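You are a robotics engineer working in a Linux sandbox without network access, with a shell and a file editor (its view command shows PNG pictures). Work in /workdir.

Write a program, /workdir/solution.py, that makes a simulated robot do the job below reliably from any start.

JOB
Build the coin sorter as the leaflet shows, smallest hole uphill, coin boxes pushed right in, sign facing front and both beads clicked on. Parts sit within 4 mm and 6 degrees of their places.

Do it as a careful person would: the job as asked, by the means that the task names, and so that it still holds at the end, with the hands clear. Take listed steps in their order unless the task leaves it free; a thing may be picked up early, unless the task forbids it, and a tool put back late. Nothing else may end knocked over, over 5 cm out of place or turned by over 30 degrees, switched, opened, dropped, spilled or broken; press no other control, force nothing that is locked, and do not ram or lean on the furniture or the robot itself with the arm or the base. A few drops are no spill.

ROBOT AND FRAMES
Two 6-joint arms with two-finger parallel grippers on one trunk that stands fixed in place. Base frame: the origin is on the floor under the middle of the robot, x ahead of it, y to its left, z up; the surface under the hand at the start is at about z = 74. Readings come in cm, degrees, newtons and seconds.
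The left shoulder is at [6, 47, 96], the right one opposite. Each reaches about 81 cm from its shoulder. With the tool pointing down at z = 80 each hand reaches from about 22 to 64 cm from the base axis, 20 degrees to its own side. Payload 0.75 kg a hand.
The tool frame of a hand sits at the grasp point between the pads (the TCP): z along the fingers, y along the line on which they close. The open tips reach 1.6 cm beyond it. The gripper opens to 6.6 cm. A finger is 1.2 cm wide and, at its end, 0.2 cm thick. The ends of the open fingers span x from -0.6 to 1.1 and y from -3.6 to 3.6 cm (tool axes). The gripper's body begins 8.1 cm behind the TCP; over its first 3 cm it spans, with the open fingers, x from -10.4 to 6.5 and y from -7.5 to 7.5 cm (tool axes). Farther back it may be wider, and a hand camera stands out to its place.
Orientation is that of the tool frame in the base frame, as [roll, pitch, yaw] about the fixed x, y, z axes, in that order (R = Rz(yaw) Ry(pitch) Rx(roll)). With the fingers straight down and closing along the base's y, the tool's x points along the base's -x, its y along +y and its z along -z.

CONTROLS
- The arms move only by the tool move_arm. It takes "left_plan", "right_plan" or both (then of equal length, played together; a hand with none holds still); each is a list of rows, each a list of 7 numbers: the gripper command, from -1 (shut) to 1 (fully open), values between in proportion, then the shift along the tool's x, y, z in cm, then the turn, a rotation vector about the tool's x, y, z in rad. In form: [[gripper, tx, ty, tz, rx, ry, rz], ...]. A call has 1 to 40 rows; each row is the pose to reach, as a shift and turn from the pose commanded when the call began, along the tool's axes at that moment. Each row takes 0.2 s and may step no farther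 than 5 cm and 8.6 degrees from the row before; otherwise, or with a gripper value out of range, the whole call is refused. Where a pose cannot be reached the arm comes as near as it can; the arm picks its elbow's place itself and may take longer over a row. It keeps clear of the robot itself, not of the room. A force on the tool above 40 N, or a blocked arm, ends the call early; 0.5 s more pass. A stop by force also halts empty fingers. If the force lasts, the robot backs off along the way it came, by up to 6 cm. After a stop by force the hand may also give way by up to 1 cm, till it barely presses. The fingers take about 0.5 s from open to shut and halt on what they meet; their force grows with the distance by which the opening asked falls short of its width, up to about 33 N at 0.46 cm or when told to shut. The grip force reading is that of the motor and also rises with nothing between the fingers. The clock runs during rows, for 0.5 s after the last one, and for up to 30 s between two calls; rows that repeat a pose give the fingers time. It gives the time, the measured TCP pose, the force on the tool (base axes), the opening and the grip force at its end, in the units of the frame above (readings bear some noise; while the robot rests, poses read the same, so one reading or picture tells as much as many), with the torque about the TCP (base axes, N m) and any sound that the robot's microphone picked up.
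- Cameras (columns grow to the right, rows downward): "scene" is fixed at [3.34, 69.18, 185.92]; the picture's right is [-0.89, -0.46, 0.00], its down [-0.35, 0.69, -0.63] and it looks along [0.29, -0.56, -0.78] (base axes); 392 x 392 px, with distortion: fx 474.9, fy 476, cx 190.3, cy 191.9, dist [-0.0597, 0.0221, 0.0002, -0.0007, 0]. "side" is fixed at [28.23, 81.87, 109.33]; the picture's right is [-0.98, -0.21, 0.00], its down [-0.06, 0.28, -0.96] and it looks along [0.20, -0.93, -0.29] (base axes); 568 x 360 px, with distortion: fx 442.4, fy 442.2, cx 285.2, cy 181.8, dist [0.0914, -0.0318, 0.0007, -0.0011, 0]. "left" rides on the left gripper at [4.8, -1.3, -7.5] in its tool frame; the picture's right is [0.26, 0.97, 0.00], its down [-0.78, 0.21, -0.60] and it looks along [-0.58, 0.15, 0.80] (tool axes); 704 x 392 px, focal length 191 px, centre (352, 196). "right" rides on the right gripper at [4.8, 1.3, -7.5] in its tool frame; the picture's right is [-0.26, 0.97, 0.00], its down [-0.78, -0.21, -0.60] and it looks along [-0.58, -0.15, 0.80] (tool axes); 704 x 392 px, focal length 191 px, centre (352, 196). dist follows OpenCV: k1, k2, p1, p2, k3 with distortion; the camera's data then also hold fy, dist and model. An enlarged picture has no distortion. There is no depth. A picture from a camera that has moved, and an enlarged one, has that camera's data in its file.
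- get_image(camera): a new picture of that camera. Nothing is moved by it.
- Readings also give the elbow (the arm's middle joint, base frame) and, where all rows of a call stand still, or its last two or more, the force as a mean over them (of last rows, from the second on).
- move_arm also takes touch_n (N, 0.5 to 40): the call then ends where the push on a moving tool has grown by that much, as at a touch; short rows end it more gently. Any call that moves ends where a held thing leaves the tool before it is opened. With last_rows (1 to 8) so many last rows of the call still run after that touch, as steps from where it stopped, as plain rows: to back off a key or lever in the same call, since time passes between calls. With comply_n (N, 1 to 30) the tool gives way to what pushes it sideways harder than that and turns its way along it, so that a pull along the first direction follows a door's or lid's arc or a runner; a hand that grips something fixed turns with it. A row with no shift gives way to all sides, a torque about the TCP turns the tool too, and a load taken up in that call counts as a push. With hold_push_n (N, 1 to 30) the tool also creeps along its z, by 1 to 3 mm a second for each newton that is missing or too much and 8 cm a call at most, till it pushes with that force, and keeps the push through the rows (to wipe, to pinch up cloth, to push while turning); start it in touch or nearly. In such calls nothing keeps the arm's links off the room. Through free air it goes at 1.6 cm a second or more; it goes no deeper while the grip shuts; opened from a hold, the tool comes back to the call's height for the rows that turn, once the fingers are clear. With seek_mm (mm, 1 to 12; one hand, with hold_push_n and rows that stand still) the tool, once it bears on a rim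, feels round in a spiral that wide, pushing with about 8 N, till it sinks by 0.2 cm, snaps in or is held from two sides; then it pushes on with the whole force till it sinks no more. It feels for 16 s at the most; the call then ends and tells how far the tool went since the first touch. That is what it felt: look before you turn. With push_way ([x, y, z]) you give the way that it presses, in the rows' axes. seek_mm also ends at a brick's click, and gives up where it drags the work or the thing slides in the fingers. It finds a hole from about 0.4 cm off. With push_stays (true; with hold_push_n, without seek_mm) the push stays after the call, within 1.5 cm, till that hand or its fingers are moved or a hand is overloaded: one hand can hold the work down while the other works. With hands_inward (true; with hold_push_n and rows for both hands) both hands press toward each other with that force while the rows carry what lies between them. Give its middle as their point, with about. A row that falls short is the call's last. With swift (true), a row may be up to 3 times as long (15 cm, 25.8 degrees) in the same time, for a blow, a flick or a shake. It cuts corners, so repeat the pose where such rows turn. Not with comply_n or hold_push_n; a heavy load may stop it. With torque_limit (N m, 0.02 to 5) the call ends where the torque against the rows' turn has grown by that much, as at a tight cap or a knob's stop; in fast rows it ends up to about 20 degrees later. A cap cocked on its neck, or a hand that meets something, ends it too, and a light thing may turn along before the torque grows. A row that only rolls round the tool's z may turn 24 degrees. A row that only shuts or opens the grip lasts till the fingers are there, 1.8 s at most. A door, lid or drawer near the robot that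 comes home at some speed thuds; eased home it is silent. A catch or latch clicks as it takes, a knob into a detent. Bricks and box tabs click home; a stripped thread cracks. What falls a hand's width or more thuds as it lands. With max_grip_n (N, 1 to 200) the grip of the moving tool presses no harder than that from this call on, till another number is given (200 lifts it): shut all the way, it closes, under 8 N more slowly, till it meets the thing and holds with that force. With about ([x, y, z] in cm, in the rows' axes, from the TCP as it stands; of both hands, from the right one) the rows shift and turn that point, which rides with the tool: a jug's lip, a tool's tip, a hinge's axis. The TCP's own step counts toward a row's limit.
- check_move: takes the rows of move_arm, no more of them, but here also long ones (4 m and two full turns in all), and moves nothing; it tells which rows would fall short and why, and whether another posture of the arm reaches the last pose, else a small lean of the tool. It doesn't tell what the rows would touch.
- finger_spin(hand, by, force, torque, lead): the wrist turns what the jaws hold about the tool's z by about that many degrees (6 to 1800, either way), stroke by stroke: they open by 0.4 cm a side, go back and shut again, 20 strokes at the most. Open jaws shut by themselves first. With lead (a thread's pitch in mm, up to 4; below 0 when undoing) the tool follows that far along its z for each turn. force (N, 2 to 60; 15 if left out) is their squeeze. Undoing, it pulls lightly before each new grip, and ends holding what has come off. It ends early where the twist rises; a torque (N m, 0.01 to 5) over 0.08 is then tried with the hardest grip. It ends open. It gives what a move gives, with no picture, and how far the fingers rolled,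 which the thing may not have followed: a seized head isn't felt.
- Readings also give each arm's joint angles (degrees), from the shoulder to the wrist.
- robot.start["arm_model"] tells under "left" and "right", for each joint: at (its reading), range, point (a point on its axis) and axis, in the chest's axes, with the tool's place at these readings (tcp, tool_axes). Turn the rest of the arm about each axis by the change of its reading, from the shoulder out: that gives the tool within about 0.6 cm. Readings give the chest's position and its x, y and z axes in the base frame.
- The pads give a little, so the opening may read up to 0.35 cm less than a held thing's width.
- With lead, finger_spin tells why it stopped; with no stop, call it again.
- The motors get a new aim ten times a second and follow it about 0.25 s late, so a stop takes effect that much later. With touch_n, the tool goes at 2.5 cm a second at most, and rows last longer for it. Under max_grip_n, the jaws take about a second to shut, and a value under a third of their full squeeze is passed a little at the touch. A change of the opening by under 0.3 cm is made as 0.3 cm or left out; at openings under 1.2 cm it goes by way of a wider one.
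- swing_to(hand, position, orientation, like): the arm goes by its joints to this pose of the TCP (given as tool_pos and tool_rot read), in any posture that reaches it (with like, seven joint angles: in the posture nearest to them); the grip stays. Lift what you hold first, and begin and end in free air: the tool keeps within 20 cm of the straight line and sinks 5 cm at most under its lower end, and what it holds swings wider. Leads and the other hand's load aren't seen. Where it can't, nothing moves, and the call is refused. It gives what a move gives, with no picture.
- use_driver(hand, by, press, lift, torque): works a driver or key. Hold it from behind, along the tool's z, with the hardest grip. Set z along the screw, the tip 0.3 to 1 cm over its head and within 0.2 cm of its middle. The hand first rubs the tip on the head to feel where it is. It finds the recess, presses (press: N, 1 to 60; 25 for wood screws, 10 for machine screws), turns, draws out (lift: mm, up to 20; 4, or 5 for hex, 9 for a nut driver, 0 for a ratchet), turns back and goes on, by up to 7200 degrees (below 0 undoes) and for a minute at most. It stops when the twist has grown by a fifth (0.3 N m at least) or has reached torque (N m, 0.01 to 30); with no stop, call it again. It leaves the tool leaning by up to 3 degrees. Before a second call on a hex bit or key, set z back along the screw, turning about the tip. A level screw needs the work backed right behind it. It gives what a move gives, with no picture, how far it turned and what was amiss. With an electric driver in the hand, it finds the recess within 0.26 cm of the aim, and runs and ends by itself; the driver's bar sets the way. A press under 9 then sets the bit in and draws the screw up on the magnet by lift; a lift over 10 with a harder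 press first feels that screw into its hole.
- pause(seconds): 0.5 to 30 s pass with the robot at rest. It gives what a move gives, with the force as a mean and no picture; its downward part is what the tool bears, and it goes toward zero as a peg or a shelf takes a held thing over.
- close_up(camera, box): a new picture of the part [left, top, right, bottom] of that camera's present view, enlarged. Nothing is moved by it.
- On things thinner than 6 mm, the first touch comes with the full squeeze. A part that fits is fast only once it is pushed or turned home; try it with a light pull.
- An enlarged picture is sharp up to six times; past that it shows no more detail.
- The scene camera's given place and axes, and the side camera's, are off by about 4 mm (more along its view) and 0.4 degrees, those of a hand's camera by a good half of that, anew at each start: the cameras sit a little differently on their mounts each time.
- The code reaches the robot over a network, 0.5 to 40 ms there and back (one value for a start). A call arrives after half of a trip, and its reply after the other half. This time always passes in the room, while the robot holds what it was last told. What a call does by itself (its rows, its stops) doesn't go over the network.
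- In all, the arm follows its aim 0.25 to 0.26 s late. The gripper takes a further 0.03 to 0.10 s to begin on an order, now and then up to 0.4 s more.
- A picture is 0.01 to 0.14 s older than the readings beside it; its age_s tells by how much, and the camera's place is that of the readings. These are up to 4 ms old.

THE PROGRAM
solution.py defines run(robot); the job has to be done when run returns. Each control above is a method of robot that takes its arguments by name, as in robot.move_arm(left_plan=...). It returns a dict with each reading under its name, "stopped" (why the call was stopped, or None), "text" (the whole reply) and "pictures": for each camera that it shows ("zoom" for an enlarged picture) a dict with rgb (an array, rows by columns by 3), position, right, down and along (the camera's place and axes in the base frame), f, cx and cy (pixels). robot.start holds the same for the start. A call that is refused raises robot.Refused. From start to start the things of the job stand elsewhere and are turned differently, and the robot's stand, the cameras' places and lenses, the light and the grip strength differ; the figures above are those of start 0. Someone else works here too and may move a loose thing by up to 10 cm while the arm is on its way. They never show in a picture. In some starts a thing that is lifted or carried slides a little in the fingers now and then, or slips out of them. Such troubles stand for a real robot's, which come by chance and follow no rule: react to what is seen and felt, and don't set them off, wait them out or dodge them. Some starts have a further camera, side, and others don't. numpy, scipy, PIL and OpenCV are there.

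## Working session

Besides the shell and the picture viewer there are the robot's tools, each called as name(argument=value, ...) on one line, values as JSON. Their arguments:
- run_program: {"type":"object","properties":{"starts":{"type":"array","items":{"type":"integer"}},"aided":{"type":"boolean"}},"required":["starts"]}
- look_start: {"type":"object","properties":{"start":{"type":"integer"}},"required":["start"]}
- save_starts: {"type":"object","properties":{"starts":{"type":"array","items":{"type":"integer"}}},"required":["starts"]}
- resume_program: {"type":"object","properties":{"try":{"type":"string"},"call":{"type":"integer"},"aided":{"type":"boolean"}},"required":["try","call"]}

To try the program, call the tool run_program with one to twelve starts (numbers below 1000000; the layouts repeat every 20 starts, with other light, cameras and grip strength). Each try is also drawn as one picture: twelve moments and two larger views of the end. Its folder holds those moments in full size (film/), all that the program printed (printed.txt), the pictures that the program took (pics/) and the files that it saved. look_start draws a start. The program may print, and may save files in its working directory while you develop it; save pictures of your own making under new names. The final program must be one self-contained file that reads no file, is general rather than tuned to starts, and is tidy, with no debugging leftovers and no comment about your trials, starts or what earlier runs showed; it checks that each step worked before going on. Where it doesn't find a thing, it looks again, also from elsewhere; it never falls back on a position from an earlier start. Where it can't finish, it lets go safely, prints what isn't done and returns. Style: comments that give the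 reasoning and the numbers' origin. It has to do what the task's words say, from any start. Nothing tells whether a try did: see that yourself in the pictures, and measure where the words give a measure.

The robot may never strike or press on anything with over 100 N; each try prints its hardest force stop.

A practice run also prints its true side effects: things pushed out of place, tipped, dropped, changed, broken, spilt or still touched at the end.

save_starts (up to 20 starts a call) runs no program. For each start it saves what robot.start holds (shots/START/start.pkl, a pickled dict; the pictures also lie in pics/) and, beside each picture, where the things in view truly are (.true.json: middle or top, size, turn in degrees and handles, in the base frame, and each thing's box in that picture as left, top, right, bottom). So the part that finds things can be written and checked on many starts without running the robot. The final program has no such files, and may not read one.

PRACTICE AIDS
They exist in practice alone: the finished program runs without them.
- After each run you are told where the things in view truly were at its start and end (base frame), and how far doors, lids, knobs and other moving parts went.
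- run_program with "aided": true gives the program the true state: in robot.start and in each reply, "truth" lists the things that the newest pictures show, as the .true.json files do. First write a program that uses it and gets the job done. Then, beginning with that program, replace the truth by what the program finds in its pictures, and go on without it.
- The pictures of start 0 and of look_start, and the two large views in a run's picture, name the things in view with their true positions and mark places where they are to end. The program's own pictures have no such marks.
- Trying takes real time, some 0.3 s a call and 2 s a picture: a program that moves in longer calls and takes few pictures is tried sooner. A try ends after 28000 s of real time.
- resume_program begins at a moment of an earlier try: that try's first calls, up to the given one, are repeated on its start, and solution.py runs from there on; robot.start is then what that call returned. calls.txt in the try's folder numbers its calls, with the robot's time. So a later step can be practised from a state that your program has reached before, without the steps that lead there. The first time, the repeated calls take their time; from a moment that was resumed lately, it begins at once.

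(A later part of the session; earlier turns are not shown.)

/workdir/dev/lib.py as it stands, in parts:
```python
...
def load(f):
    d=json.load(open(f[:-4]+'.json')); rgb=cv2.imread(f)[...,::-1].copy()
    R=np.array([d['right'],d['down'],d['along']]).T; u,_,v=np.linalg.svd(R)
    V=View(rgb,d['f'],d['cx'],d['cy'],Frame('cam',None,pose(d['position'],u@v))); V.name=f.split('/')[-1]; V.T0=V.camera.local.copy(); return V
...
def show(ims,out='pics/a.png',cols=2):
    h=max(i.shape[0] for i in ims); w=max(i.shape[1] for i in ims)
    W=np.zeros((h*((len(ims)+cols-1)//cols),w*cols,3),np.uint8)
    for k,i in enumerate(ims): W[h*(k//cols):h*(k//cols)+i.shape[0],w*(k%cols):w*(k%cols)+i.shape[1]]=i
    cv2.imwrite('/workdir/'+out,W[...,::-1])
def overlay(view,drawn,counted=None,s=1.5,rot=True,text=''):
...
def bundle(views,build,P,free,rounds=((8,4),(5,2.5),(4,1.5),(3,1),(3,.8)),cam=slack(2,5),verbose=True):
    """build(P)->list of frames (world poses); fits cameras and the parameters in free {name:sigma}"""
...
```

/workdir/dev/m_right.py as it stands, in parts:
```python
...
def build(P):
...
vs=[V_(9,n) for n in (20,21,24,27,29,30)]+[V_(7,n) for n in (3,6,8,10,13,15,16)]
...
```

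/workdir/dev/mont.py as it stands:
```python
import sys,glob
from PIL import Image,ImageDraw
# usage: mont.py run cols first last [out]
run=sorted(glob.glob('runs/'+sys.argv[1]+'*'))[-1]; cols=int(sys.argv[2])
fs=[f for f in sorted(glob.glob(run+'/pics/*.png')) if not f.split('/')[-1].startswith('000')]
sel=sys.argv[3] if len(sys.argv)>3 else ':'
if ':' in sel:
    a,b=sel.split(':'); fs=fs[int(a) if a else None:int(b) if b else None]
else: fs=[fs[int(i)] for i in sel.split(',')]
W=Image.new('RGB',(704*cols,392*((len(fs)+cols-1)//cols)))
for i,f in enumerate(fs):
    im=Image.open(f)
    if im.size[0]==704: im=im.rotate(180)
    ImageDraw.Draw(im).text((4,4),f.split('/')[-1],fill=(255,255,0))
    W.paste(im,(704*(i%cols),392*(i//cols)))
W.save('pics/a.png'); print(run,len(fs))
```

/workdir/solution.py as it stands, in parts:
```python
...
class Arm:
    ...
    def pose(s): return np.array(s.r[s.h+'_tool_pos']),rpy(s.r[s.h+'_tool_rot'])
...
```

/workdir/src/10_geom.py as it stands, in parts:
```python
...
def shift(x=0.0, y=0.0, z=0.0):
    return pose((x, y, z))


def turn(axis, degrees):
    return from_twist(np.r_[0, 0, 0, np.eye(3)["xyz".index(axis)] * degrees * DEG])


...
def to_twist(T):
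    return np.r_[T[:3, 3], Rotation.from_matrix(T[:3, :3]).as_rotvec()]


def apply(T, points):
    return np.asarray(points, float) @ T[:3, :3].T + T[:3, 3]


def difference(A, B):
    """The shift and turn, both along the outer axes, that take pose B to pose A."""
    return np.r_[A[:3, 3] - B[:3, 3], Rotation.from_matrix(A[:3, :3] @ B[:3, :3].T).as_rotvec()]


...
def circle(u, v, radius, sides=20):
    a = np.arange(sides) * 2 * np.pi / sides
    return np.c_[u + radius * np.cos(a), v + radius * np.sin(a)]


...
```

View /workdir/start0/pics/000_side.png

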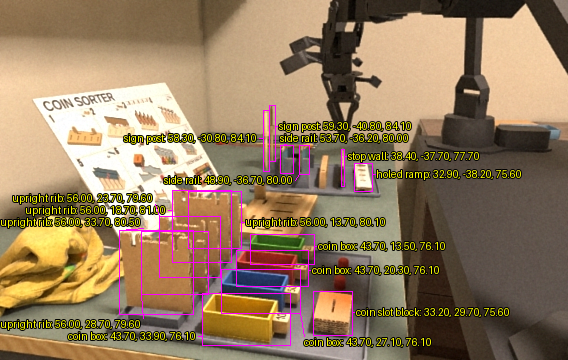

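View /workdir/runs/009_start0/film.png

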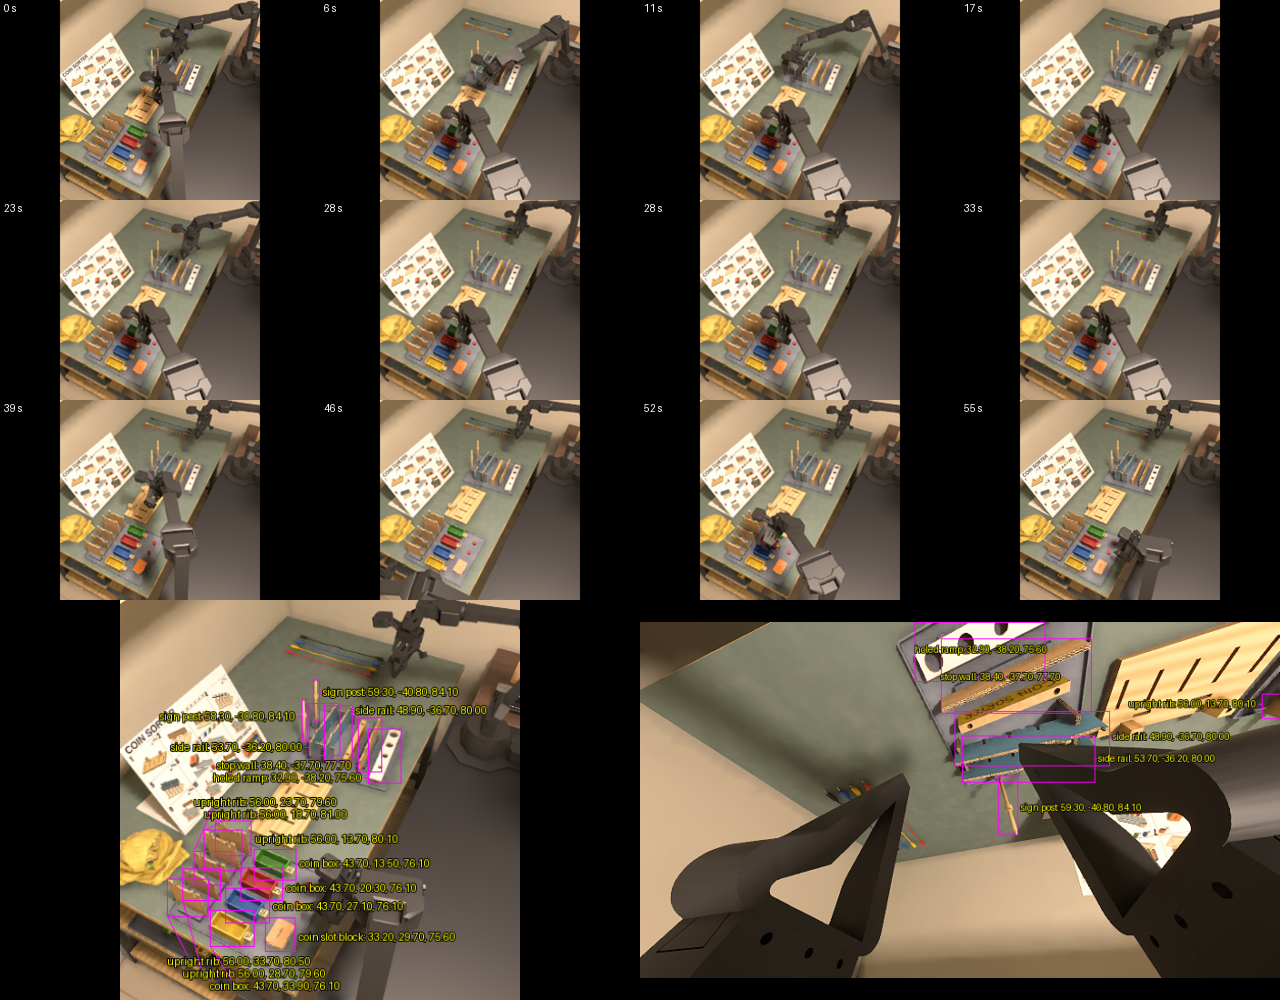

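```bash
cd /workdir && for r in 003 004 005 006 007 008; do echo $r: $(ls runs/${r}*/pics/*.png | xargs -n1 basename | tr '\n' ' '); done; cat > dev/t3.py <<'E'
exec(open('dev/m_right.py').read())
free={k:.3 for k in 'rx ry rz h0 h1 h2 h3 r0 r1 r2 r3 sx sy st sl sh sp sr ya yb zt y1 y2 y3 y4 y5 y6 zl zs zb zn nw nc ncz xa xb ly px py pr c0 c1 s0 tr t0 te x0 x1 y0 y9 wx wy hs hh kx k1 k2 tab'.split()}
F=bundle(vs,build,P,free)
json.dump(P,open('dev/right.json','w')); pickle.dump([v.camera.local for v in vs],open('dev/right_cams2.pkl','wb'))
show([overlay(v,F+v.extra,F,s=1) for v in vs[:12]],cols=3)
E
time python3 dev/t3.py
```

```text
003: 000_left.png 000_right.png 000_scene.png 000_side.png 001_zoom.png 002_zoom.png 003_zoom.png 004_zoom.png 005_zoom.png 006_left.png
004: 000_left.png 000_right.png 000_scene.png 000_side.png 003_left.png 005_left.png 008_zoom.png 011_right.png 012_zoom.png
005: 000_left.png 000_right.png 000_scene.png 000_side.png 005_right.png 006_zoom.png 007_zoom.png 008_zoom.png 009_zoom.png 010_zoom.png 011_zoom.png 012_zoom.png 013_zoom.png 014_zoom.png
006: 000_left.png 000_right.png 000_scene.png 000_side.png 005_zoom.png 006_zoom.png 007_zoom.png 008_zoom.png 009_zoom.png 010_zoom.png 011_zoom.png 012_zoom.png 013_zoom.png 015_right.png 016_zoom.png 017_zoom.png 018_zoom.png
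007: 000_left.png 000_right.png 000_scene.png 000_side.png 003_zoom.png 006_zoom.png 008_zoom.png 010_zoom.png 013_zoom.png 015_zoom.png 016_zoom.png 020_zoom.png 022_zoom.png 026_zoom.png 028_zoom.png 030_zoom.png 033_zoom.png 035_zoom.png 039_zoom.png 041_zoom.png 043_zoom.png 046_zoom.png
008: 000_left.png 000_right.png 000_scene.png 000_side.png 005_zoom.png 008_zoom.png 009_right.png 028_zoom.png 029_right.png
rx=-5.511(0.006) ry=0.001(0.010) rz=1.219(0.008) h0=6.252(0.010) h1=0.977(0.011) h2=-4.296(0.011) h3=-9.560(0.010) r0=0.786(0.005) r1=1.006(0.004) r2=1.225(0.004) r3=1.445(0.005) sx=4.991(0.013) sy=0.004(0.009) st=1.597(0.006) sl=18.440(0.020) sh=4.445(0.014) sp=7.486(0.010) sr=0.489(0.006) ya=-11.793(0.012) yb=13.510(0.008) zt=8.832(0.012) y1=6.201(0.017) y2=7.393(0.015) y3=8.226(0.018) y4=8.327(0.021) y5=12.861(0.017) y6=12.973(0.019) zl=11.143(0.013) zs=10.444(0.012) zb=2.804(0.014) zn=4.619(0.017) nw=0.362(0.004) nc=0.299(0.019) ncz=0.473(0.029) xa=10.618(0.013) xb=15.409(0.016) ly=-0.849(0.008) px=20.526(0.024) py=0.003(0.012) pr=0.397(0.008) c0=12.740(0.027) c1=13.777(0.035) s0=18.296(0.300) tr=0.316(0.028) t0=18.993(0.098) te=0.046(0.040) x0=-9.011(0.006) x1=23.522(0.024) y0=-14.097(0.012) y9=13.844(0.012) wx=2.013(0.009) wy=15.129(0.087) hs=2.195(0.031) hh=3.743(0.056) kx=8.974(0.030) k1=4.610(0.018) k2=7.707(0.025) tab=1.263(0.006)
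real	0m19.976s
user	0m24.594s
sys	0m0.197s
```

View /workdir/pics/a.png

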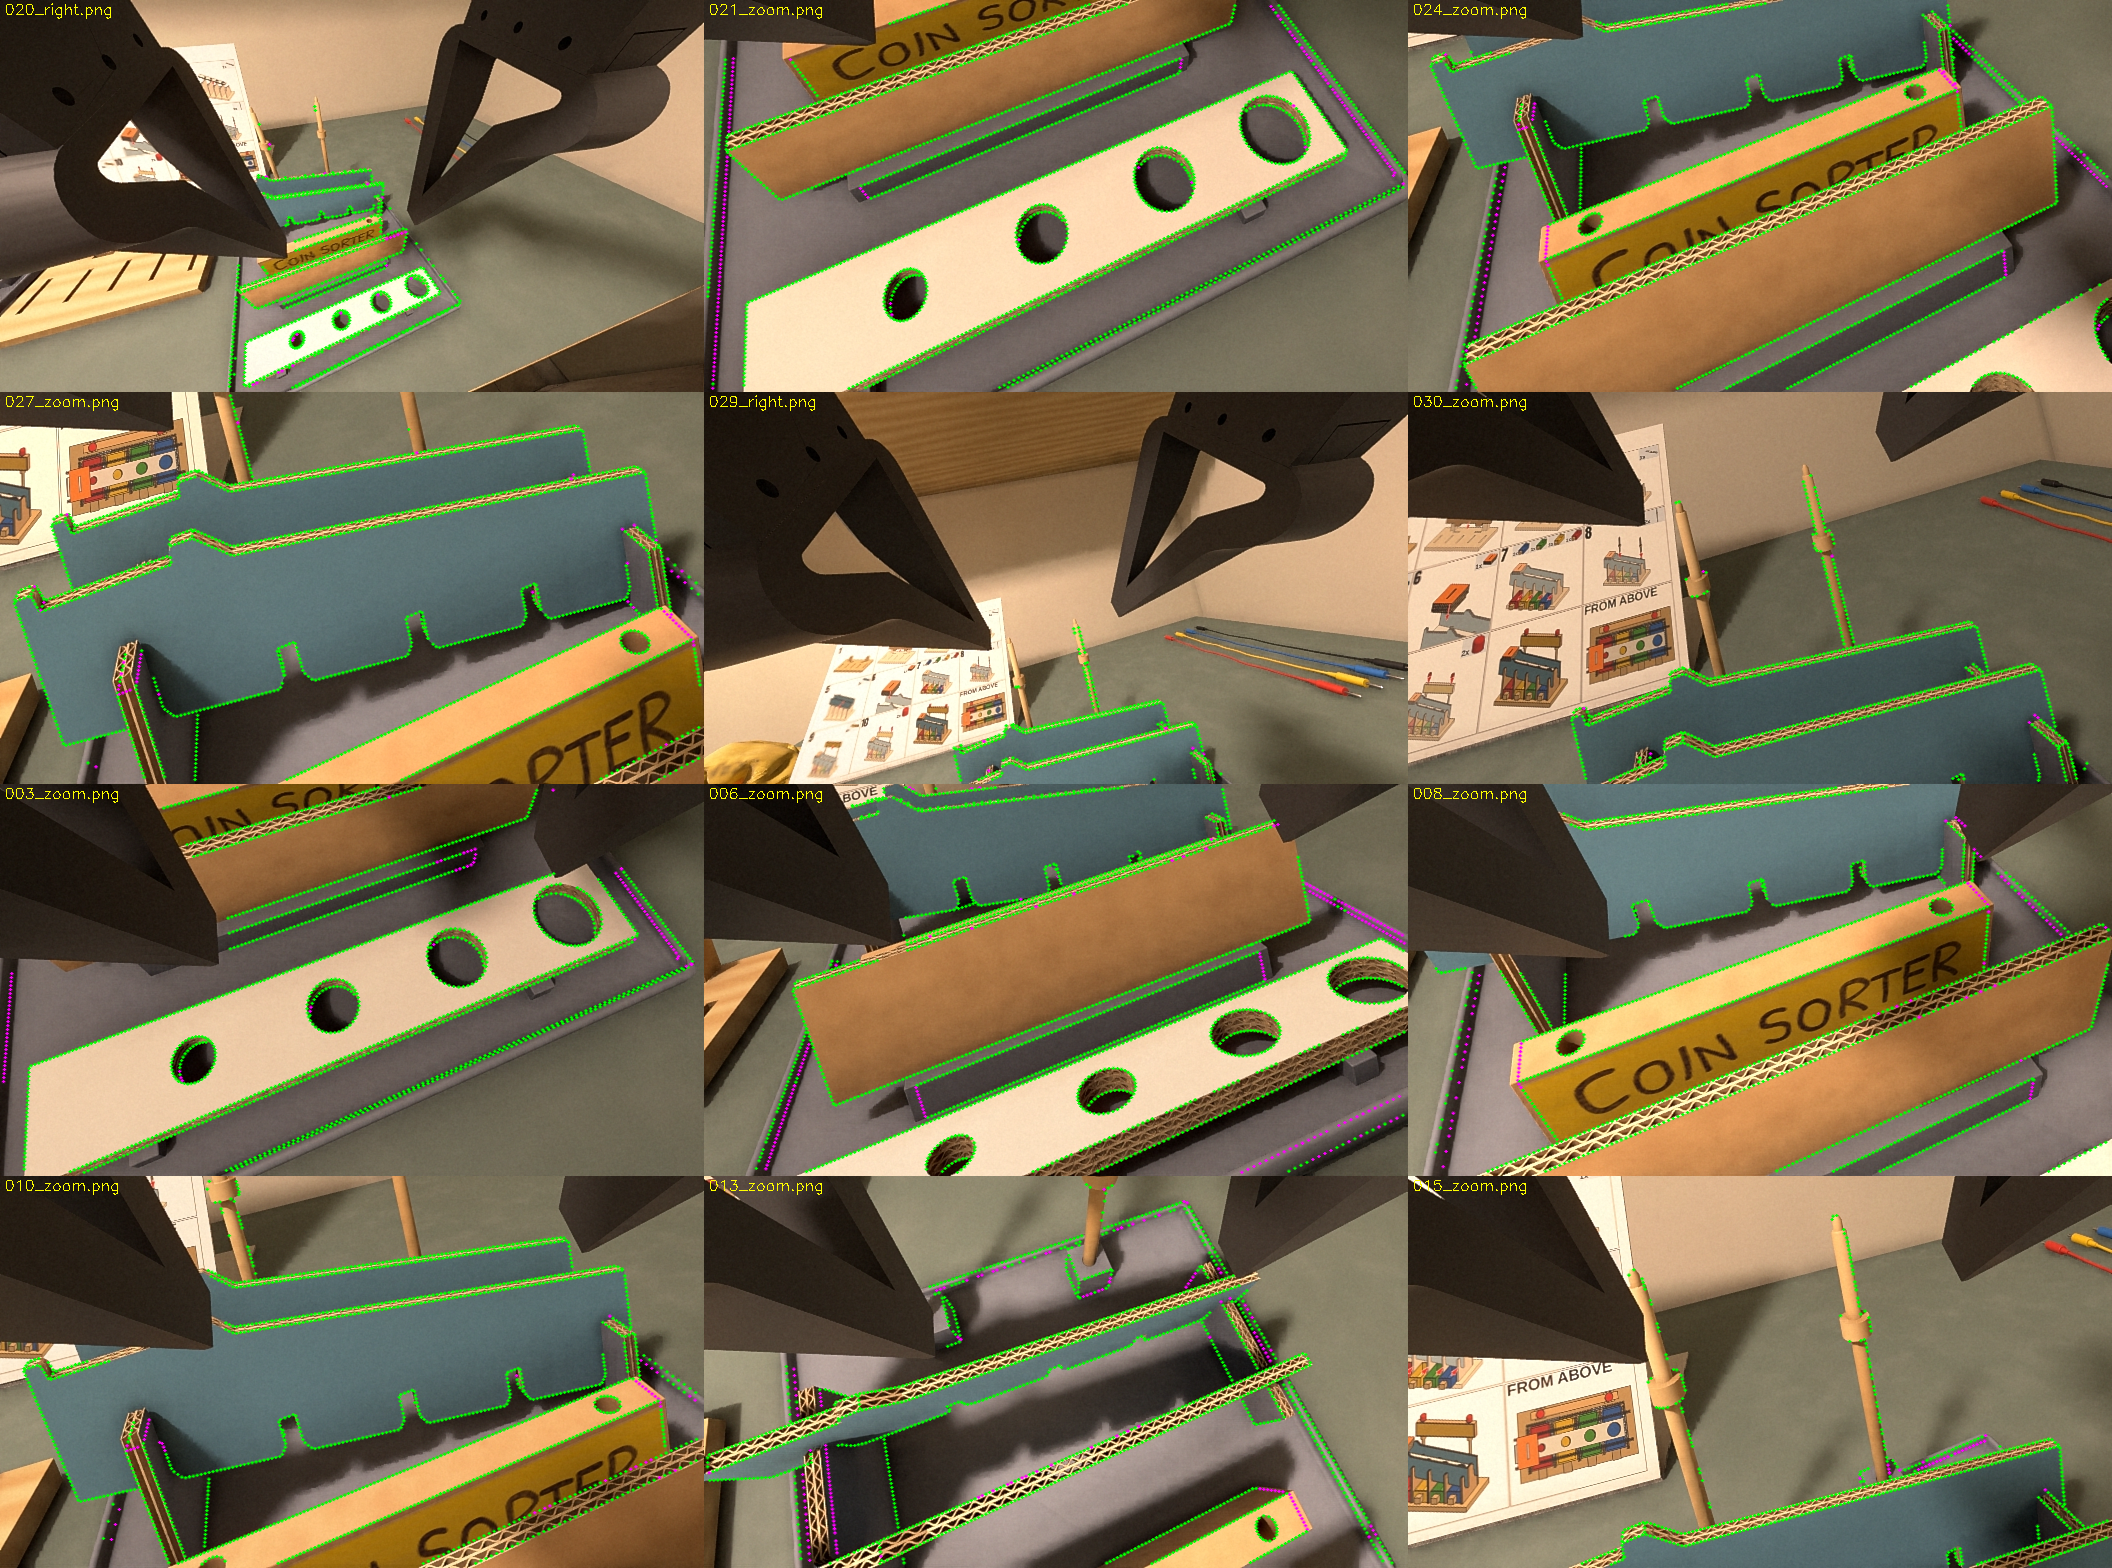

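```bash
cd /workdir && mkdir -p exp && cat > src/40_chain.py <<'E'
# --------------------------------------------------------------------------------------
# The arms.
# --------------------------------------------------------------------------------------


class Chain:
    """The geometry of one arm, from robot.start["arm_model"]. Joint angles are in rad."""

    def __init__(self, model, chest):
        self.live = np.flatnonzero(norm(model["axis"], axis=1) > 0.5)
        axes = np.array(model["axis"])[self.live] @ chest[:3, :3].T
        self.axes = axes / norm(axes, axis=1, keepdims=True)
        self.points = apply(chest, np.array(model["point"])[self.live])
        self.at = np.array(model["at"])[self.live] * DEG
        self.range = np.array(model["range"])[self.live] * DEG
        self.tool = chest @ pose(model["tcp"], Rotation.from_matrix(np.array(model["tool_axes"]).T).as_matrix())
        self.shoulder, elbow, wrist = self.points[[1, 2, 4]]
        self.length = norm(elbow - self.shoulder) + norm(wrist - elbow)
        self.hand_length = norm(self.tool[:3, 3] - wrist)

    def forward(self, q):
        """The tool's pose, and its twist (base axes, about the TCP) for a turn of each joint."""
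        R, p, axes, points = np.eye(3), np.zeros(3), np.empty((6, 3)), np.empty((6, 3))
        for k in range(6):
            axes[k], points[k] = R @ self.axes[k], R @ self.points[k] + p
            R = R @ cv2.Rodrigues(self.axes[k] * (q[k] - self.at[k]))[0]
            p = points[k] - R @ self.points[k]
        T = pose(p, R) @ self.tool
        return T, np.r_[np.cross(axes, T[:3, 3] - points).T, axes.T]

    def solve(self, T, q):
        """The joint angles near q that give the tool pose T, or None."""
        scale = np.array([1, 1, 1, 20, 20, 20])
        for _ in range(25):
            here, J = self.forward(q)
            gap, J = difference(T, here) * scale, J * scale[:, None]
            if norm(gap) < 2e-3:
                return q
            step = np.linalg.solve(J.T @ J + 0.01 * np.eye(6), J.T @ gap)
            q = q + step * min(1, 0.4 / norm(step))
        return None

    def stretch(self, T):
        """How far the wrist is from the shoulder at tool pose T."""
        return norm(T[:3, 3] - self.hand_length * T[:3, 2] - self.shoulder)
E
cat > dev/build.py <<'E'
import sys,glob
# build.py [exp file] [last prefix]: concatenates the sources (and an experiment's run) into solution.py
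fs=sorted(glob.glob('/workdir/src/[0-9]*.py'))
if len(sys.argv)>2: fs=[f for f in fs if f.split('/')[-1][:2]<=sys.argv[2]]
parts=[open(f).read().strip('\n') for f in fs]
if len(sys.argv)>1: parts+=[open(f).read() for f in sys.argv[1].split(',')]
open('/workdir/solution.py','w').write('\n\n\n'.join(parts).rstrip('\n')+'\n')
compile(open('/workdir/solution.py').read(),'solution.py','exec')
E
cat > exp/raw.py <<'E'
import pickle
np.set_printoptions(precision=2,suppress=True,linewidth=160)
DOWN=turn('y',180)
def lean(p,a,yaw=0): return shift(*p)@turn('z',yaw)@turn('y',-a)@DOWN
class Raw:
    def __init__(s,robot,h):
        s.robot,s.h,s.r,s.g=robot,h,robot.start,1.
        s.ch=Chain(robot.start['arm_model'][h],pose(robot.start['chest position'],np.array(robot.start['chest axes']).T))
        s.cmd=s.read(); s.log=[]; s.qc=s.q()
    def read(s): return pose(s.r[s.h+'_tool_pos'],Rotation.from_euler('xyz',s.r[s.h+'_tool_rot'],degrees=True).as_matrix())
    def q(s): return s.ch.solve(s.read(),np.array(s.r[s.h+'_joint angles'])[s.ch.live]*DEG)
    def go(s,T,g=None,hold=1,step=3.,tag='',**kw):
        if g is not None: s.g=g
        t=to_twist(inv(s.cmd)@T); n=int(max(1,np.ceil(norm(t[:3])/step),np.ceil(norm(t[3:])/DEG/7)))
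        rows=[[float(s.g),*map(float,t*k/n)] for k in range(1,n+1)]; rows+=[rows[-1]]*hold
        s.r=s.robot.move_arm(**{s.h+'_plan':rows},**kw); s.cmd=T.copy(); s.note(tag)
        if s.r['stopped']: print(tag,s.r['stopped']); s.cmd=s.read()
    def note(s,tag):
        q=s.q(); s.qc=s.ch.solve(s.cmd,q)
        s.log.append(dict(tag=tag,q=q,qc=s.qc,qr=np.array(s.r[s.h+'_joint angles'])[s.ch.live]*DEG,W=np.r_[s.r[s.h+'_wrist_force'],s.r[s.h+'_wrist_torque']],J=s.ch.forward(q)[1],T=s.read(),cmd=s.cmd,clock=s.r['clock']))
E
cat > exp/e1.py <<'E'
def run(robot):
    L,R=Raw(robot,'left'),Raw(robot,'right')
    L.go(lean([30,40,100],0))
    for A,poses in((R,[lean([43,-12,92],30),lean([35,-40,92],20,90)]),(L,[lean([52,18,96],40)])):
        for n,T in enumerate(poses):
            A.go(T,tag='go%d'%n); q0=A.qc.copy()
            amp=np.array([1.5,2,2,5,5,6])*DEG
            seq=np.r_[np.linspace(0,1,3)[1:],np.linspace(1,-1,13)[1:],np.linspace(-1,1,13)[1:],0]
            for s in seq: A.go(A.ch.forward(q0+s*amp)[0],hold=2,tag='sweep%d'%n)
            A.r=robot.pause(seconds=5); A.note('pause')
        A.go(lean([30,40 if A is L else -40,100],0))
    pickle.dump((L.log,R.log),open('log.pkl','wb'))
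E
python3 dev/build.py exp/raw.py,exp/e1.py 40
```

```text
(no output)
```

run_program(starts=[0,3])

```text
start 0: the program ran to its end; ended at 126 s after 90 calls; force stops 0; side effects: none; picture: runs/010_start0/film.png
truly, at the start (base frame, cm): stop wall middle [38.4, -37.7, 77.7], turned -85.0 degrees; upright rib middle [56.0, 18.7, 81.0], turned -90.0 degrees; upright rib middle [56.0, 33.7, 80.5], turned -90.0 degrees; upright rib middle [56.0, 13.7, 80.1], turned -90.0 degrees; upright rib middle [56.0, 23.7, 79.6], turned -90.0 degrees; upright rib middle [56.0, 28.7, 79.6], turned -90.0 degrees; holed ramp middle [32.9, -38.2, 75.6], turned -85.0 degrees; side rail middle [53.7, -36.2, 80.0], turned -85.0 degrees; side rail middle [48.9, -36.7, 80.0], turned -85.0 degrees; coin slot block middle [33.2, 29.7, 75.6], turned 0.0 degrees; coin box middle [43.7, 20.3, 76.1], turned -90.0 degrees; coin box middle [43.7, 33.9, 76.1], turned -90.0 degrees; coin box middle [43.7, 13.5, 76.1], turned -90.0 degrees; coin box middle [43.7, 27.1, 76.1], turned -90.0 degrees; sign post middle [58.3, -30.8, 84.1], turned -85.0 degrees; sign post middle [59.3, -40.8, 84.1], turned -85.0 degrees
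truly, at the end (base frame, cm): stop wall middle [38.4, -37.7, 77.7], turned -85.0 degrees; upright rib middle [56.0, 18.7, 81.0], turned -90.0 degrees; upright rib middle [56.0, 33.7, 80.5], turned -90.0 degrees; upright rib middle [56.0, 13.7, 80.1], turned -90.0 degrees; upright rib middle [56.0, 23.7, 79.6], turned -90.0 degrees; upright rib middle [56.0, 28.7, 79.6], turned -90.0 degrees; holed ramp middle [32.9, -38.2, 75.6], turned -85.0 degrees; side rail middle [53.7, -36.2, 80.0], turned -85.0 degrees; side rail middle [48.9, -36.7, 80.0], turned -85.0 degrees; coin slot block middle [33.2, 29.7, 75.6], turned 0.0 degrees; coin box middle [43.7, 20.3, 76.1], turned -90.0 degrees; coin box middle [43.7, 33.9, 76.1], turned -90.0 degrees; coin box middle [43.7, 13.5, 76.1], turned -90.0 degrees; coin box middle [43.7, 27.1, 76.1], turned -90.0 degrees; sign post middle [58.3, -30.8, 84.1], turned -85.0 degrees; sign post middle [59.3, -40.8, 84.1], turned -85.0 degrees

start 3: the program ran to its end; ended at 125 s after 90 calls; force stops 0; side effects: none; picture: runs/010_start3/film.png
truly, at the start (base frame, cm): stop wall middle [48.0, -35.7, 77.7], turned -90.0 degrees; upright rib middle [66.0, 18.7, 81.0], turned -90.0 degrees; upright rib middle [66.0, 33.7, 80.5], turned -90.0 degrees; upright rib middle [66.0, 13.7, 80.1], turned -90.0 degrees; upright rib middle [66.0, 23.7, 79.6], turned -90.0 degrees; upright rib middle [66.0, 28.7, 79.6], turned -90.0 degrees; holed ramp middle [42.5, -35.7, 75.6], turned -90.0 degrees; side rail middle [63.4, -35.7, 80.0], turned -90.0 degrees; side rail middle [58.6, -35.7, 80.0], turned -90.0 degrees; coin slot block middle [43.2, 29.7, 75.6], turned 0.0 degrees; coin box middle [53.7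, 20.3, 76.1], turned -90.0 degrees; coin box middle [53.7, 33.9, 76.1], turned -90.0 degrees; coin box middle [53.7, 13.5, 76.1], turned -90.0 degrees; coin box middle [53.7, 27.1, 76.1], turned -90.0 degrees; sign post middle [68.5, -30.7, 84.1], turned -90.0 degrees; sign post middle [68.5, -40.7, 84.1], turned -90.0 degrees
truly, at the end (base frame, cm): stop wall middle [48.0, -35.7, 77.7], turned -90.0 degrees; upright rib middle [66.0, 18.7, 81.0], turned -90.0 degrees; upright rib middle [66.0, 33.7, 80.5], turned -90.0 degrees; upright rib middle [66.0, 13.7, 80.1], turned -90.0 degrees; upright rib middle [66.0, 23.7, 79.6], turned -90.0 degrees; upright rib middle [66.0, 28.7, 79.6], turned -90.0 degrees; holed ramp middle [42.5, -35.7, 75.6], turned -90.0 degrees; side rail middle [63.4, -35.7, 80.0], turned -90.0 degrees; side rail middle [58.6, -35.7, 80.0], turned -90.0 degrees; coin slot block middle [43.2, 29.7, 75.6], turned 0.0 degrees; coin box middle [53.7, 20.3, 76.1], turned -90.0 degrees; coin box middle [53.7, 33.9, 76.1], turned -90.0 degrees; coin box middle [53.7, 13.5, 76.1], turned -90.0 degrees; coin box middle [53.7, 27.1, 76.1], turned -90.0 degrees; sign post middle [68.5, -30.7, 84.1], turned -90.0 degrees; sign post middle [68.5, -40.7, 84.1], turned -90.0 degrees
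```

```bash
cd /workdir && cat > dev/plot.py <<'E'
import numpy as np, cv2
def panel(series,w=330,h=230,title=''):
    im=np.full((h,w,3),255,np.uint8); xs=np.concatenate([s[0] for s in series]); ys=np.concatenate([s[1] for s in series])
    x0,x1,y0,y1=xs.min(),xs.max()+1e-9,ys.min(),ys.max()+1e-9
    P=lambda x,y:(int(10+(x-x0)/(x1-x0)*(w-20)),int(h-18-(y-y0)/(y1-y0)*(h-40)))
    if y0<0<y1: cv2.line(im,P(x0,0),P(x1,0),(200,200,200))
    for (x,y),c in zip(series,[(200,0,0),(0,0,220),(0,150,0),(0,150,200),(150,0,150),(0,0,0)]*5):
        for k in range(len(x)):
            cv2.circle(im,P(x[k],y[k]),2,c,-1)
            if k: cv2.line(im,P(x[k-1],y[k-1]),P(x[k],y[k]),c,1)
    cv2.putText(im,'%s y %.2f..%.2f'%(title,y0,y1),(4,12),0,.42,(0,0,0)); cv2.putText(im,'x %.2f..%.2f'%(x0,x1),(4,h-3),0,.42,(0,0,0)); return im
def grid(rows,out='/workdir/pics/a.png'): cv2.imwrite(out,np.vstack([np.hstack(r) for r in rows]))
E
cat > dev/t4.py <<'E'
import pickle,sys; sys.path.insert(0,'dev'); from plot import *
np.set_printoptions(precision=2,suppress=True,linewidth=170)
rows=[]
for h,tag in((1,'sweep0'),(1,'sweep1'),(0,'sweep0')):
    row=[];row2=[]
    D=[[e for e in pickle.load(open('runs/010_start%d/log.pkl'%s,'rb'))[h] if e['tag']==tag] for s in(0,3)]
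    print('q-qr',np.degrees(np.mean([e['q']-e['qr'] for e in D[0]],0)),np.degrees(np.std([e['q']-e['qr'] for e in D[0]],0)),'q',np.degrees(D[0][0]['q']))
    for j in range(6):
        row.append(panel([(np.degrees([e['qc'][j] for e in d]),np.degrees([e['qc'][j]-e['q'][j] for e in d])) for d in D],title='J%d qc-q'%j))
        tau=lambda e:(e['J'].T@(e['W']*[.01,.01,.01,1,1,1]))[j]
        row2.append(panel([(np.degrees([e['qc'][j]-e['q'][j] for e in d]),np.array([tau(e) for e in d])) for d in D],title='tau'))
    rows+=[row,row2]
grid(rows)
for s in(0,3):
    L=pickle.load(open('runs/010_start%d/log.pkl'%s,'rb'))[1]
    for a,b in zip(L,L[1:]):
        if b['tag']=='pause': print('creep',np.degrees(b['q']-a['q']),a['W'],b['W'])
E
python3 dev/t4.py
```

```text
q-qr [ 0.01 -0.   -0.02  0.    0.01 -0.01] [0.03 0.05 0.06 0.06 0.06 0.06] q [ 52.95  22.74  92.37 -28.58  53.36  71.78]
q-qr [ 0.   -0.02  0.03 -0.01 -0.   -0.02] [0.05 0.04 0.04 0.04 0.05 0.06] q [  0.66  -4.35 127.07  25.97  62.71 -99.36]
q-qr [ 0.02 -0.03  0.02  0.    0.03 -0.  ] [0.03 0.04 0.05 0.06 0.08 0.06] q [ 41.7   20.66  91.07 -34.91  45.73  65.78]
creep [-0.07 -0.15 -0.2   0.04 -0.04 -0.13] [ 0.1   2.7  -4.4  -0.24  0.15 -0.19] [ 1.4   2.9  -3.4  -0.16  0.09 -0.17]
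creep [-0.08 -0.1  -0.14  0.02 -0.11 -0.09] [ 1.5   1.3  -4.6   0.12  0.32  0.08] [ 2.3   1.5  -4.1   0.09  0.22  0.03]
creep [-0.03 -0.05 -0.14 -0.14 -0.24  0.  ] [-1.    0.4  -3.6  -0.12  0.14 -0.18] [ 2.7   2.5  -2.1  -0.09  0.12 -0.13]
creep [-0.08 -0.11 -0.25 -0.   -0.01 -0.04] [-0.5   0.9  -5.8   0.16  0.24  0.03] [ 1.9   0.4  -4.6   0.11  0.17 -0.01]
```

View /workdir/pics/a.png

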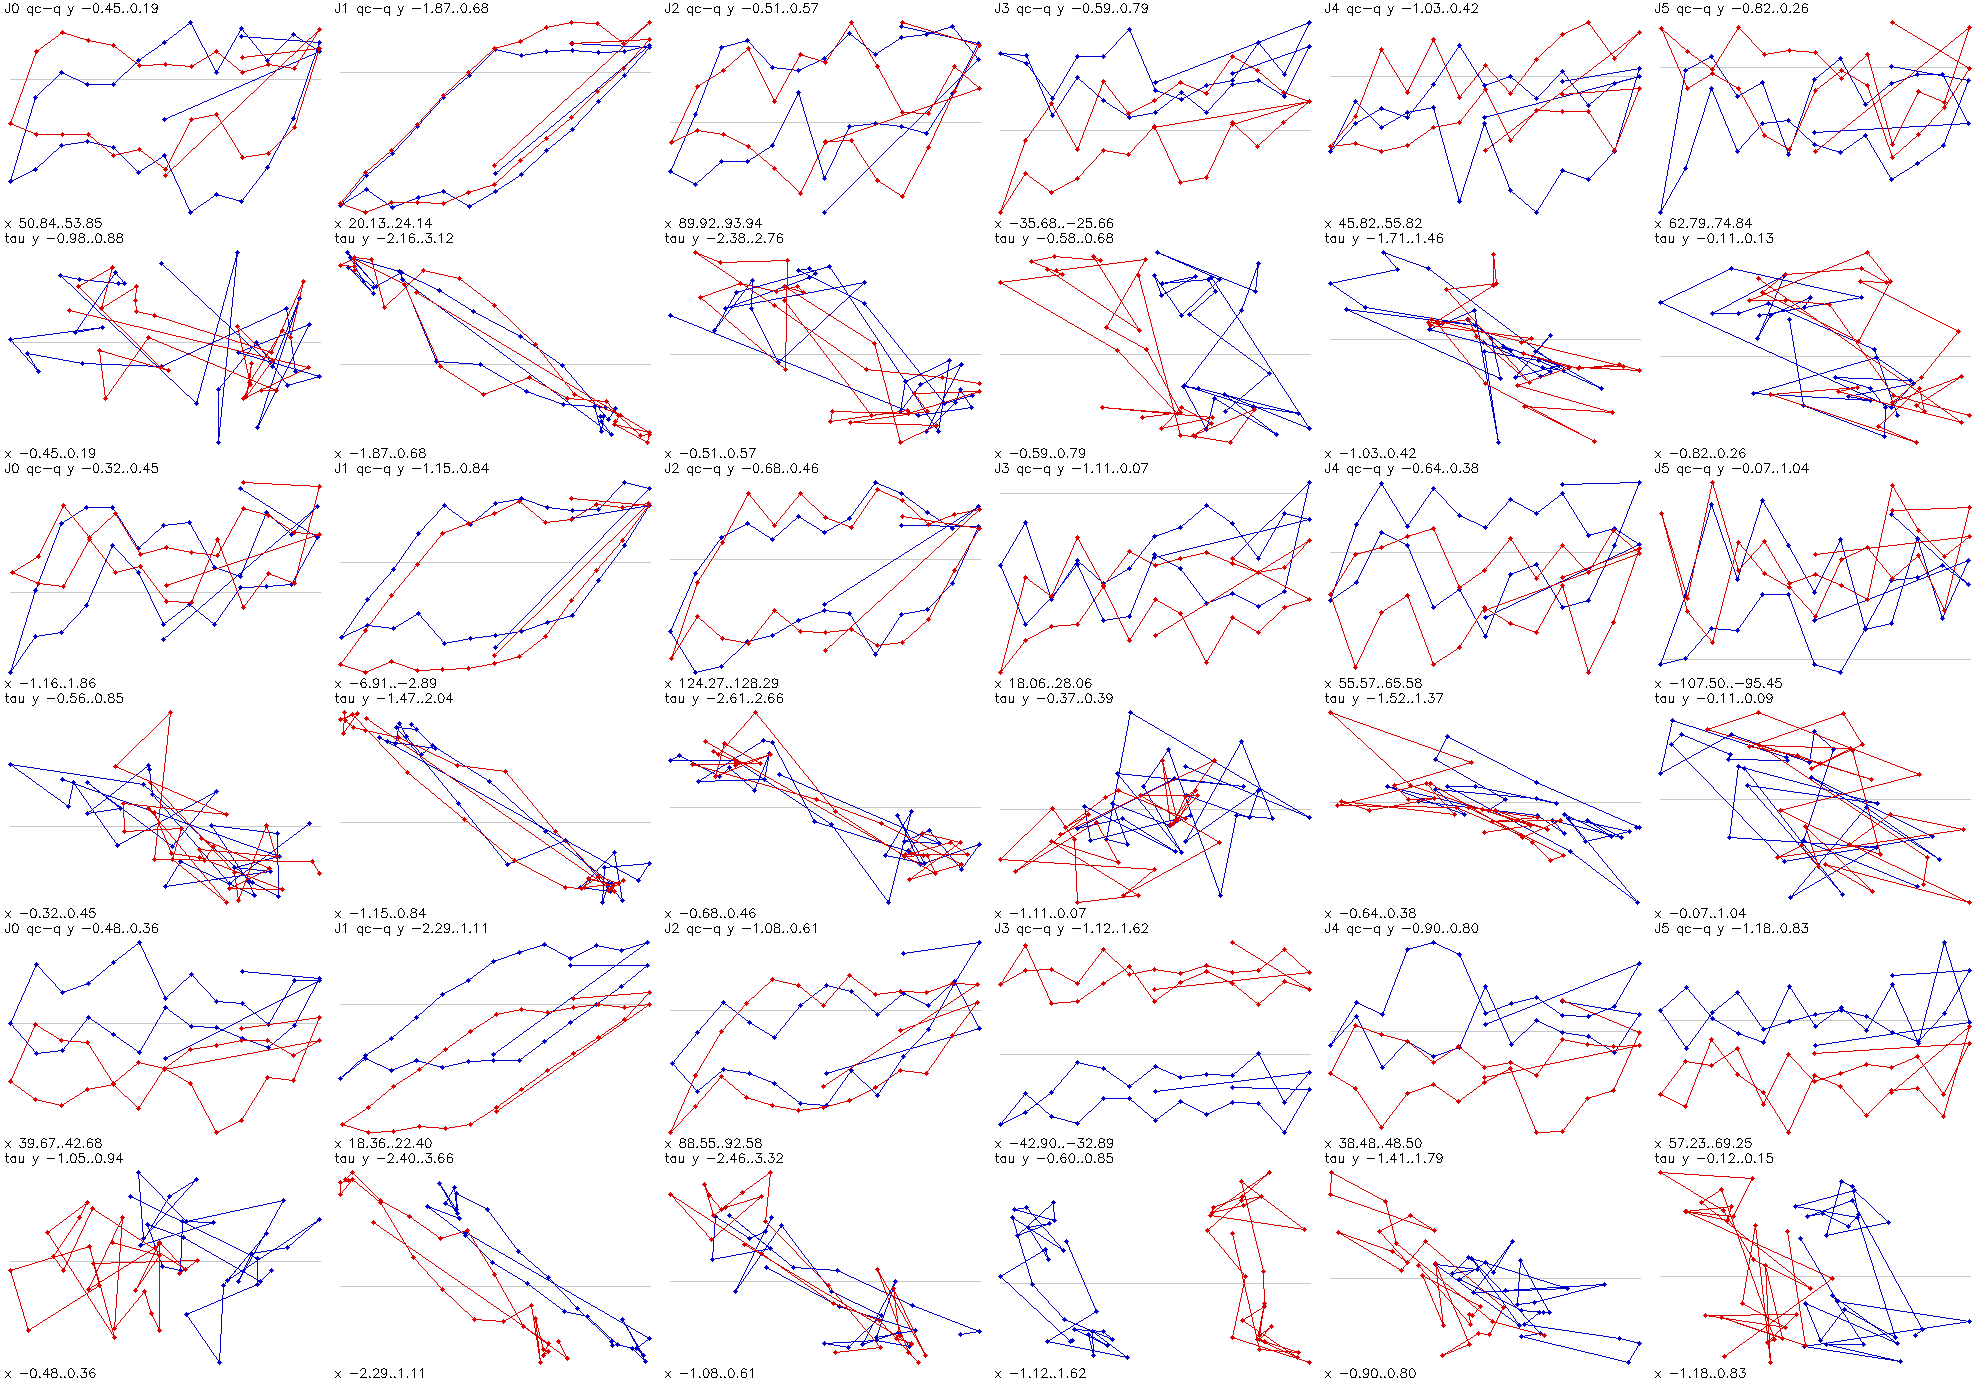

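```bash
cd /workdir && cat > exp/e2.py <<'E'
def run(robot):
    L,R=Raw(robot,'left'),Raw(robot,'right')
    L.go(lean([30,40,100],0))
    A=R; A.go(lean([43,-12,92],30),tag='go'); q0=A.qc.copy()
    for k in range(8): A.go(A.cmd,hold=1,tag='still')
    seq=np.r_[np.linspace(0,1,21)[1:],np.linspace(1,0,21)[1:]]
    for s in seq: A.go(A.ch.forward(q0+s*np.array([1,0,0,1,1,1])*DEG)[0],hold=1,tag='sweep')
    pickle.dump((L.log,R.log),open('log.pkl','wb'))
    # the right gripper seen by the left camera
    L.go(lean([33,12,100],75,-60))
    for g,T in((1,lean([42,-18,92],0)),(-.8,lean([42,-18,92],0)),(-.8,lean([42,-18,92],0,60)),(1,lean([42,-18,92],0,120)),(-.8,lean([42,-18,92],0,120)),(-.8,lean([42,-18,92],0,-45))):
        R.go(T,g=g,hold=3); robot.close_up(camera='left',box=[150,0,554,225])
        print(R.read()[:3,3])
    R.go(lean([42,-18,92],0)); robot.get_image(camera='left'); robot.close_up(camera='side',box=[200,0,450,158])
E
python3 dev/build.py exp/raw.py,exp/e2.py 40
```

```text
(no output)
```

run_program(starts=[0])

```text
start 0: the program ran to its end; ended at 72 s after 66 calls; force stops 0; side effects: none; picture: runs/011_start0/film.png
truly, at the start (base frame, cm): stop wall middle [38.4, -37.7, 77.7], turned -85.0 degrees; upright rib middle [56.0, 18.7, 81.0], turned -90.0 degrees; upright rib middle [56.0, 33.7, 80.5], turned -90.0 degrees; upright rib middle [56.0, 13.7, 80.1], turned -90.0 degrees; upright rib middle [56.0, 23.7, 79.6], turned -90.0 degrees; upright rib middle [56.0, 28.7, 79.6], turned -90.0 degrees; holed ramp middle [32.9, -38.2, 75.6], turned -85.0 degrees; side rail middle [53.7, -36.2, 80.0], turned -85.0 degrees; side rail middle [48.9, -36.7, 80.0], turned -85.0 degrees; coin slot block middle [33.2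, 29.7, 75.6], turned 0.0 degrees; coin box middle [43.7, 20.3, 76.1], turned -90.0 degrees; coin box middle [43.7, 33.9, 76.1], turned -90.0 degrees; coin box middle [43.7, 13.5, 76.1], turned -90.0 degrees; coin box middle [43.7, 27.1, 76.1], turned -90.0 degrees; sign post middle [58.3, -30.8, 84.1], turned -85.0 degrees; sign post middle [59.3, -40.8, 84.1], turned -85.0 degrees
truly, at the end (base frame, cm): stop wall middle [38.4, -37.7, 77.7], turned -85.0 degrees; upright rib middle [56.0, 18.7, 81.0], turned -90.0 degrees; upright rib middle [56.0, 33.7, 80.5], turned -90.0 degrees; upright rib middle [56.0, 13.7, 80.1], turned -90.0 degrees; upright rib middle [56.0, 23.7, 79.6], turned -90.0 degrees; upright rib middle [56.0, 28.7, 79.6], turned -90.0 degrees; holed ramp middle [32.9, -38.2, 75.6], turned -85.0 degrees; side rail middle [53.7, -36.2, 80.0], turned -85.0 degrees; side rail middle [48.9, -36.7, 80.0], turned -85.0 degrees; coin slot block middle [33.2, 29.7, 75.6], turned 0.0 degrees; coin box middle [43.7, 20.3, 76.1], turned -90.0 degrees; coin box middle [43.7, 33.9, 76.1], turned -90.0 degrees; coin box middle [43.7, 13.5, 76.1], turned -90.0 degrees; coin box middle [43.7, 27.1, 76.1], turned -90.0 degrees; sign post middle [58.3, -30.8, 84.1], turned -85.0 degrees; sign post middle [59.3, -40.8, 84.1], turned -85.0 degrees
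[ 41.99 -17.97  92.36]
[ 42.04 -18.06  92.33]
[ 42.07 -18.06  92.22]
[ 42.07 -18.09  92.13]
[ 42.07 -18.09  92.12]
[ 42.06 -18.05  92.1 ]
```

```bash
cd /workdir && cat > dev/t4.py <<'E'
import pickle,sys; sys.path.insert(0,'dev'); from plot import *
np.set_printoptions(precision=3,suppress=True,linewidth=170)
D=pickle.load(open('runs/011_start0/log.pkl','rb'))[1]
for e in D[:9]: print(e['T'][:3,3],np.degrees(e['q']),e['W'])
D=[e for e in D if e['tag']=='sweep']
tau=lambda e,j:(e['J'].T@(e['W']*[.01,.01,.01,1,1,1]))[j]
grid([[panel([(np.degrees([e['qc'][j] for e in D]) if j not in(1,2) else np.arange(len(D)),np.degrees([e['q'][j] for e in D]))],title='J%d q'%j) for j in range(6)],[panel([(np.arange(len(D)),np.array([tau(e,j) for e in D]))],title='J%d tau'%j) for j in range(6)]],'pics/b.png')
E
python3 dev/t4.py; python3 dev/mont.py 011 3
```

```text
[ 43.03 -12.3   92.15] [ 52.264  21.98   91.862 -30.881  51.62   68.774] [-5.8  -8.7   0.8  -0.24  0.19 -0.21]
[ 43.04 -12.28  92.17] [ 52.301  21.984  91.85  -31.005  51.608  68.881] [-6.1  -7.4   0.9  -0.23  0.16 -0.16]
[ 43.05 -12.25  92.18] [ 52.314  22.029  91.758 -30.988  51.655  68.863] [-4.6  -7.7   1.3  -0.19  0.14 -0.15]
[ 43.05 -12.23  92.17] [ 52.302  22.015  91.799 -30.951  51.532  68.841] [-4.9  -7.7   1.   -0.2   0.16 -0.16]
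[ 43.06 -12.21  92.18] [ 52.339  22.027  91.796 -31.082  51.506  68.959] [-4.8  -6.1   0.5  -0.2   0.16 -0.13]
[ 43.06 -12.19  92.18] [ 52.355  22.055  91.752 -31.079  51.528  68.963] [-4.9  -6.1   1.2  -0.12  0.13 -0.15]
[ 43.09 -12.15  92.21] [ 52.356  22.119  91.586 -31.037  51.616  68.897] [-4.6  -6.3   1.5  -0.16  0.12 -0.13]
[ 43.09 -12.13  92.21] [ 52.372  22.146  91.542 -31.034  51.638  68.902] [-4.4  -5.8   0.2  -0.14  0.13 -0.11]
[ 43.09 -12.12  92.21] [ 52.352  22.112  91.597 -30.992  51.517  68.867] [-4.4  -6.1   1.1  -0.11  0.13 -0.09]
runs/011_start0 8
```

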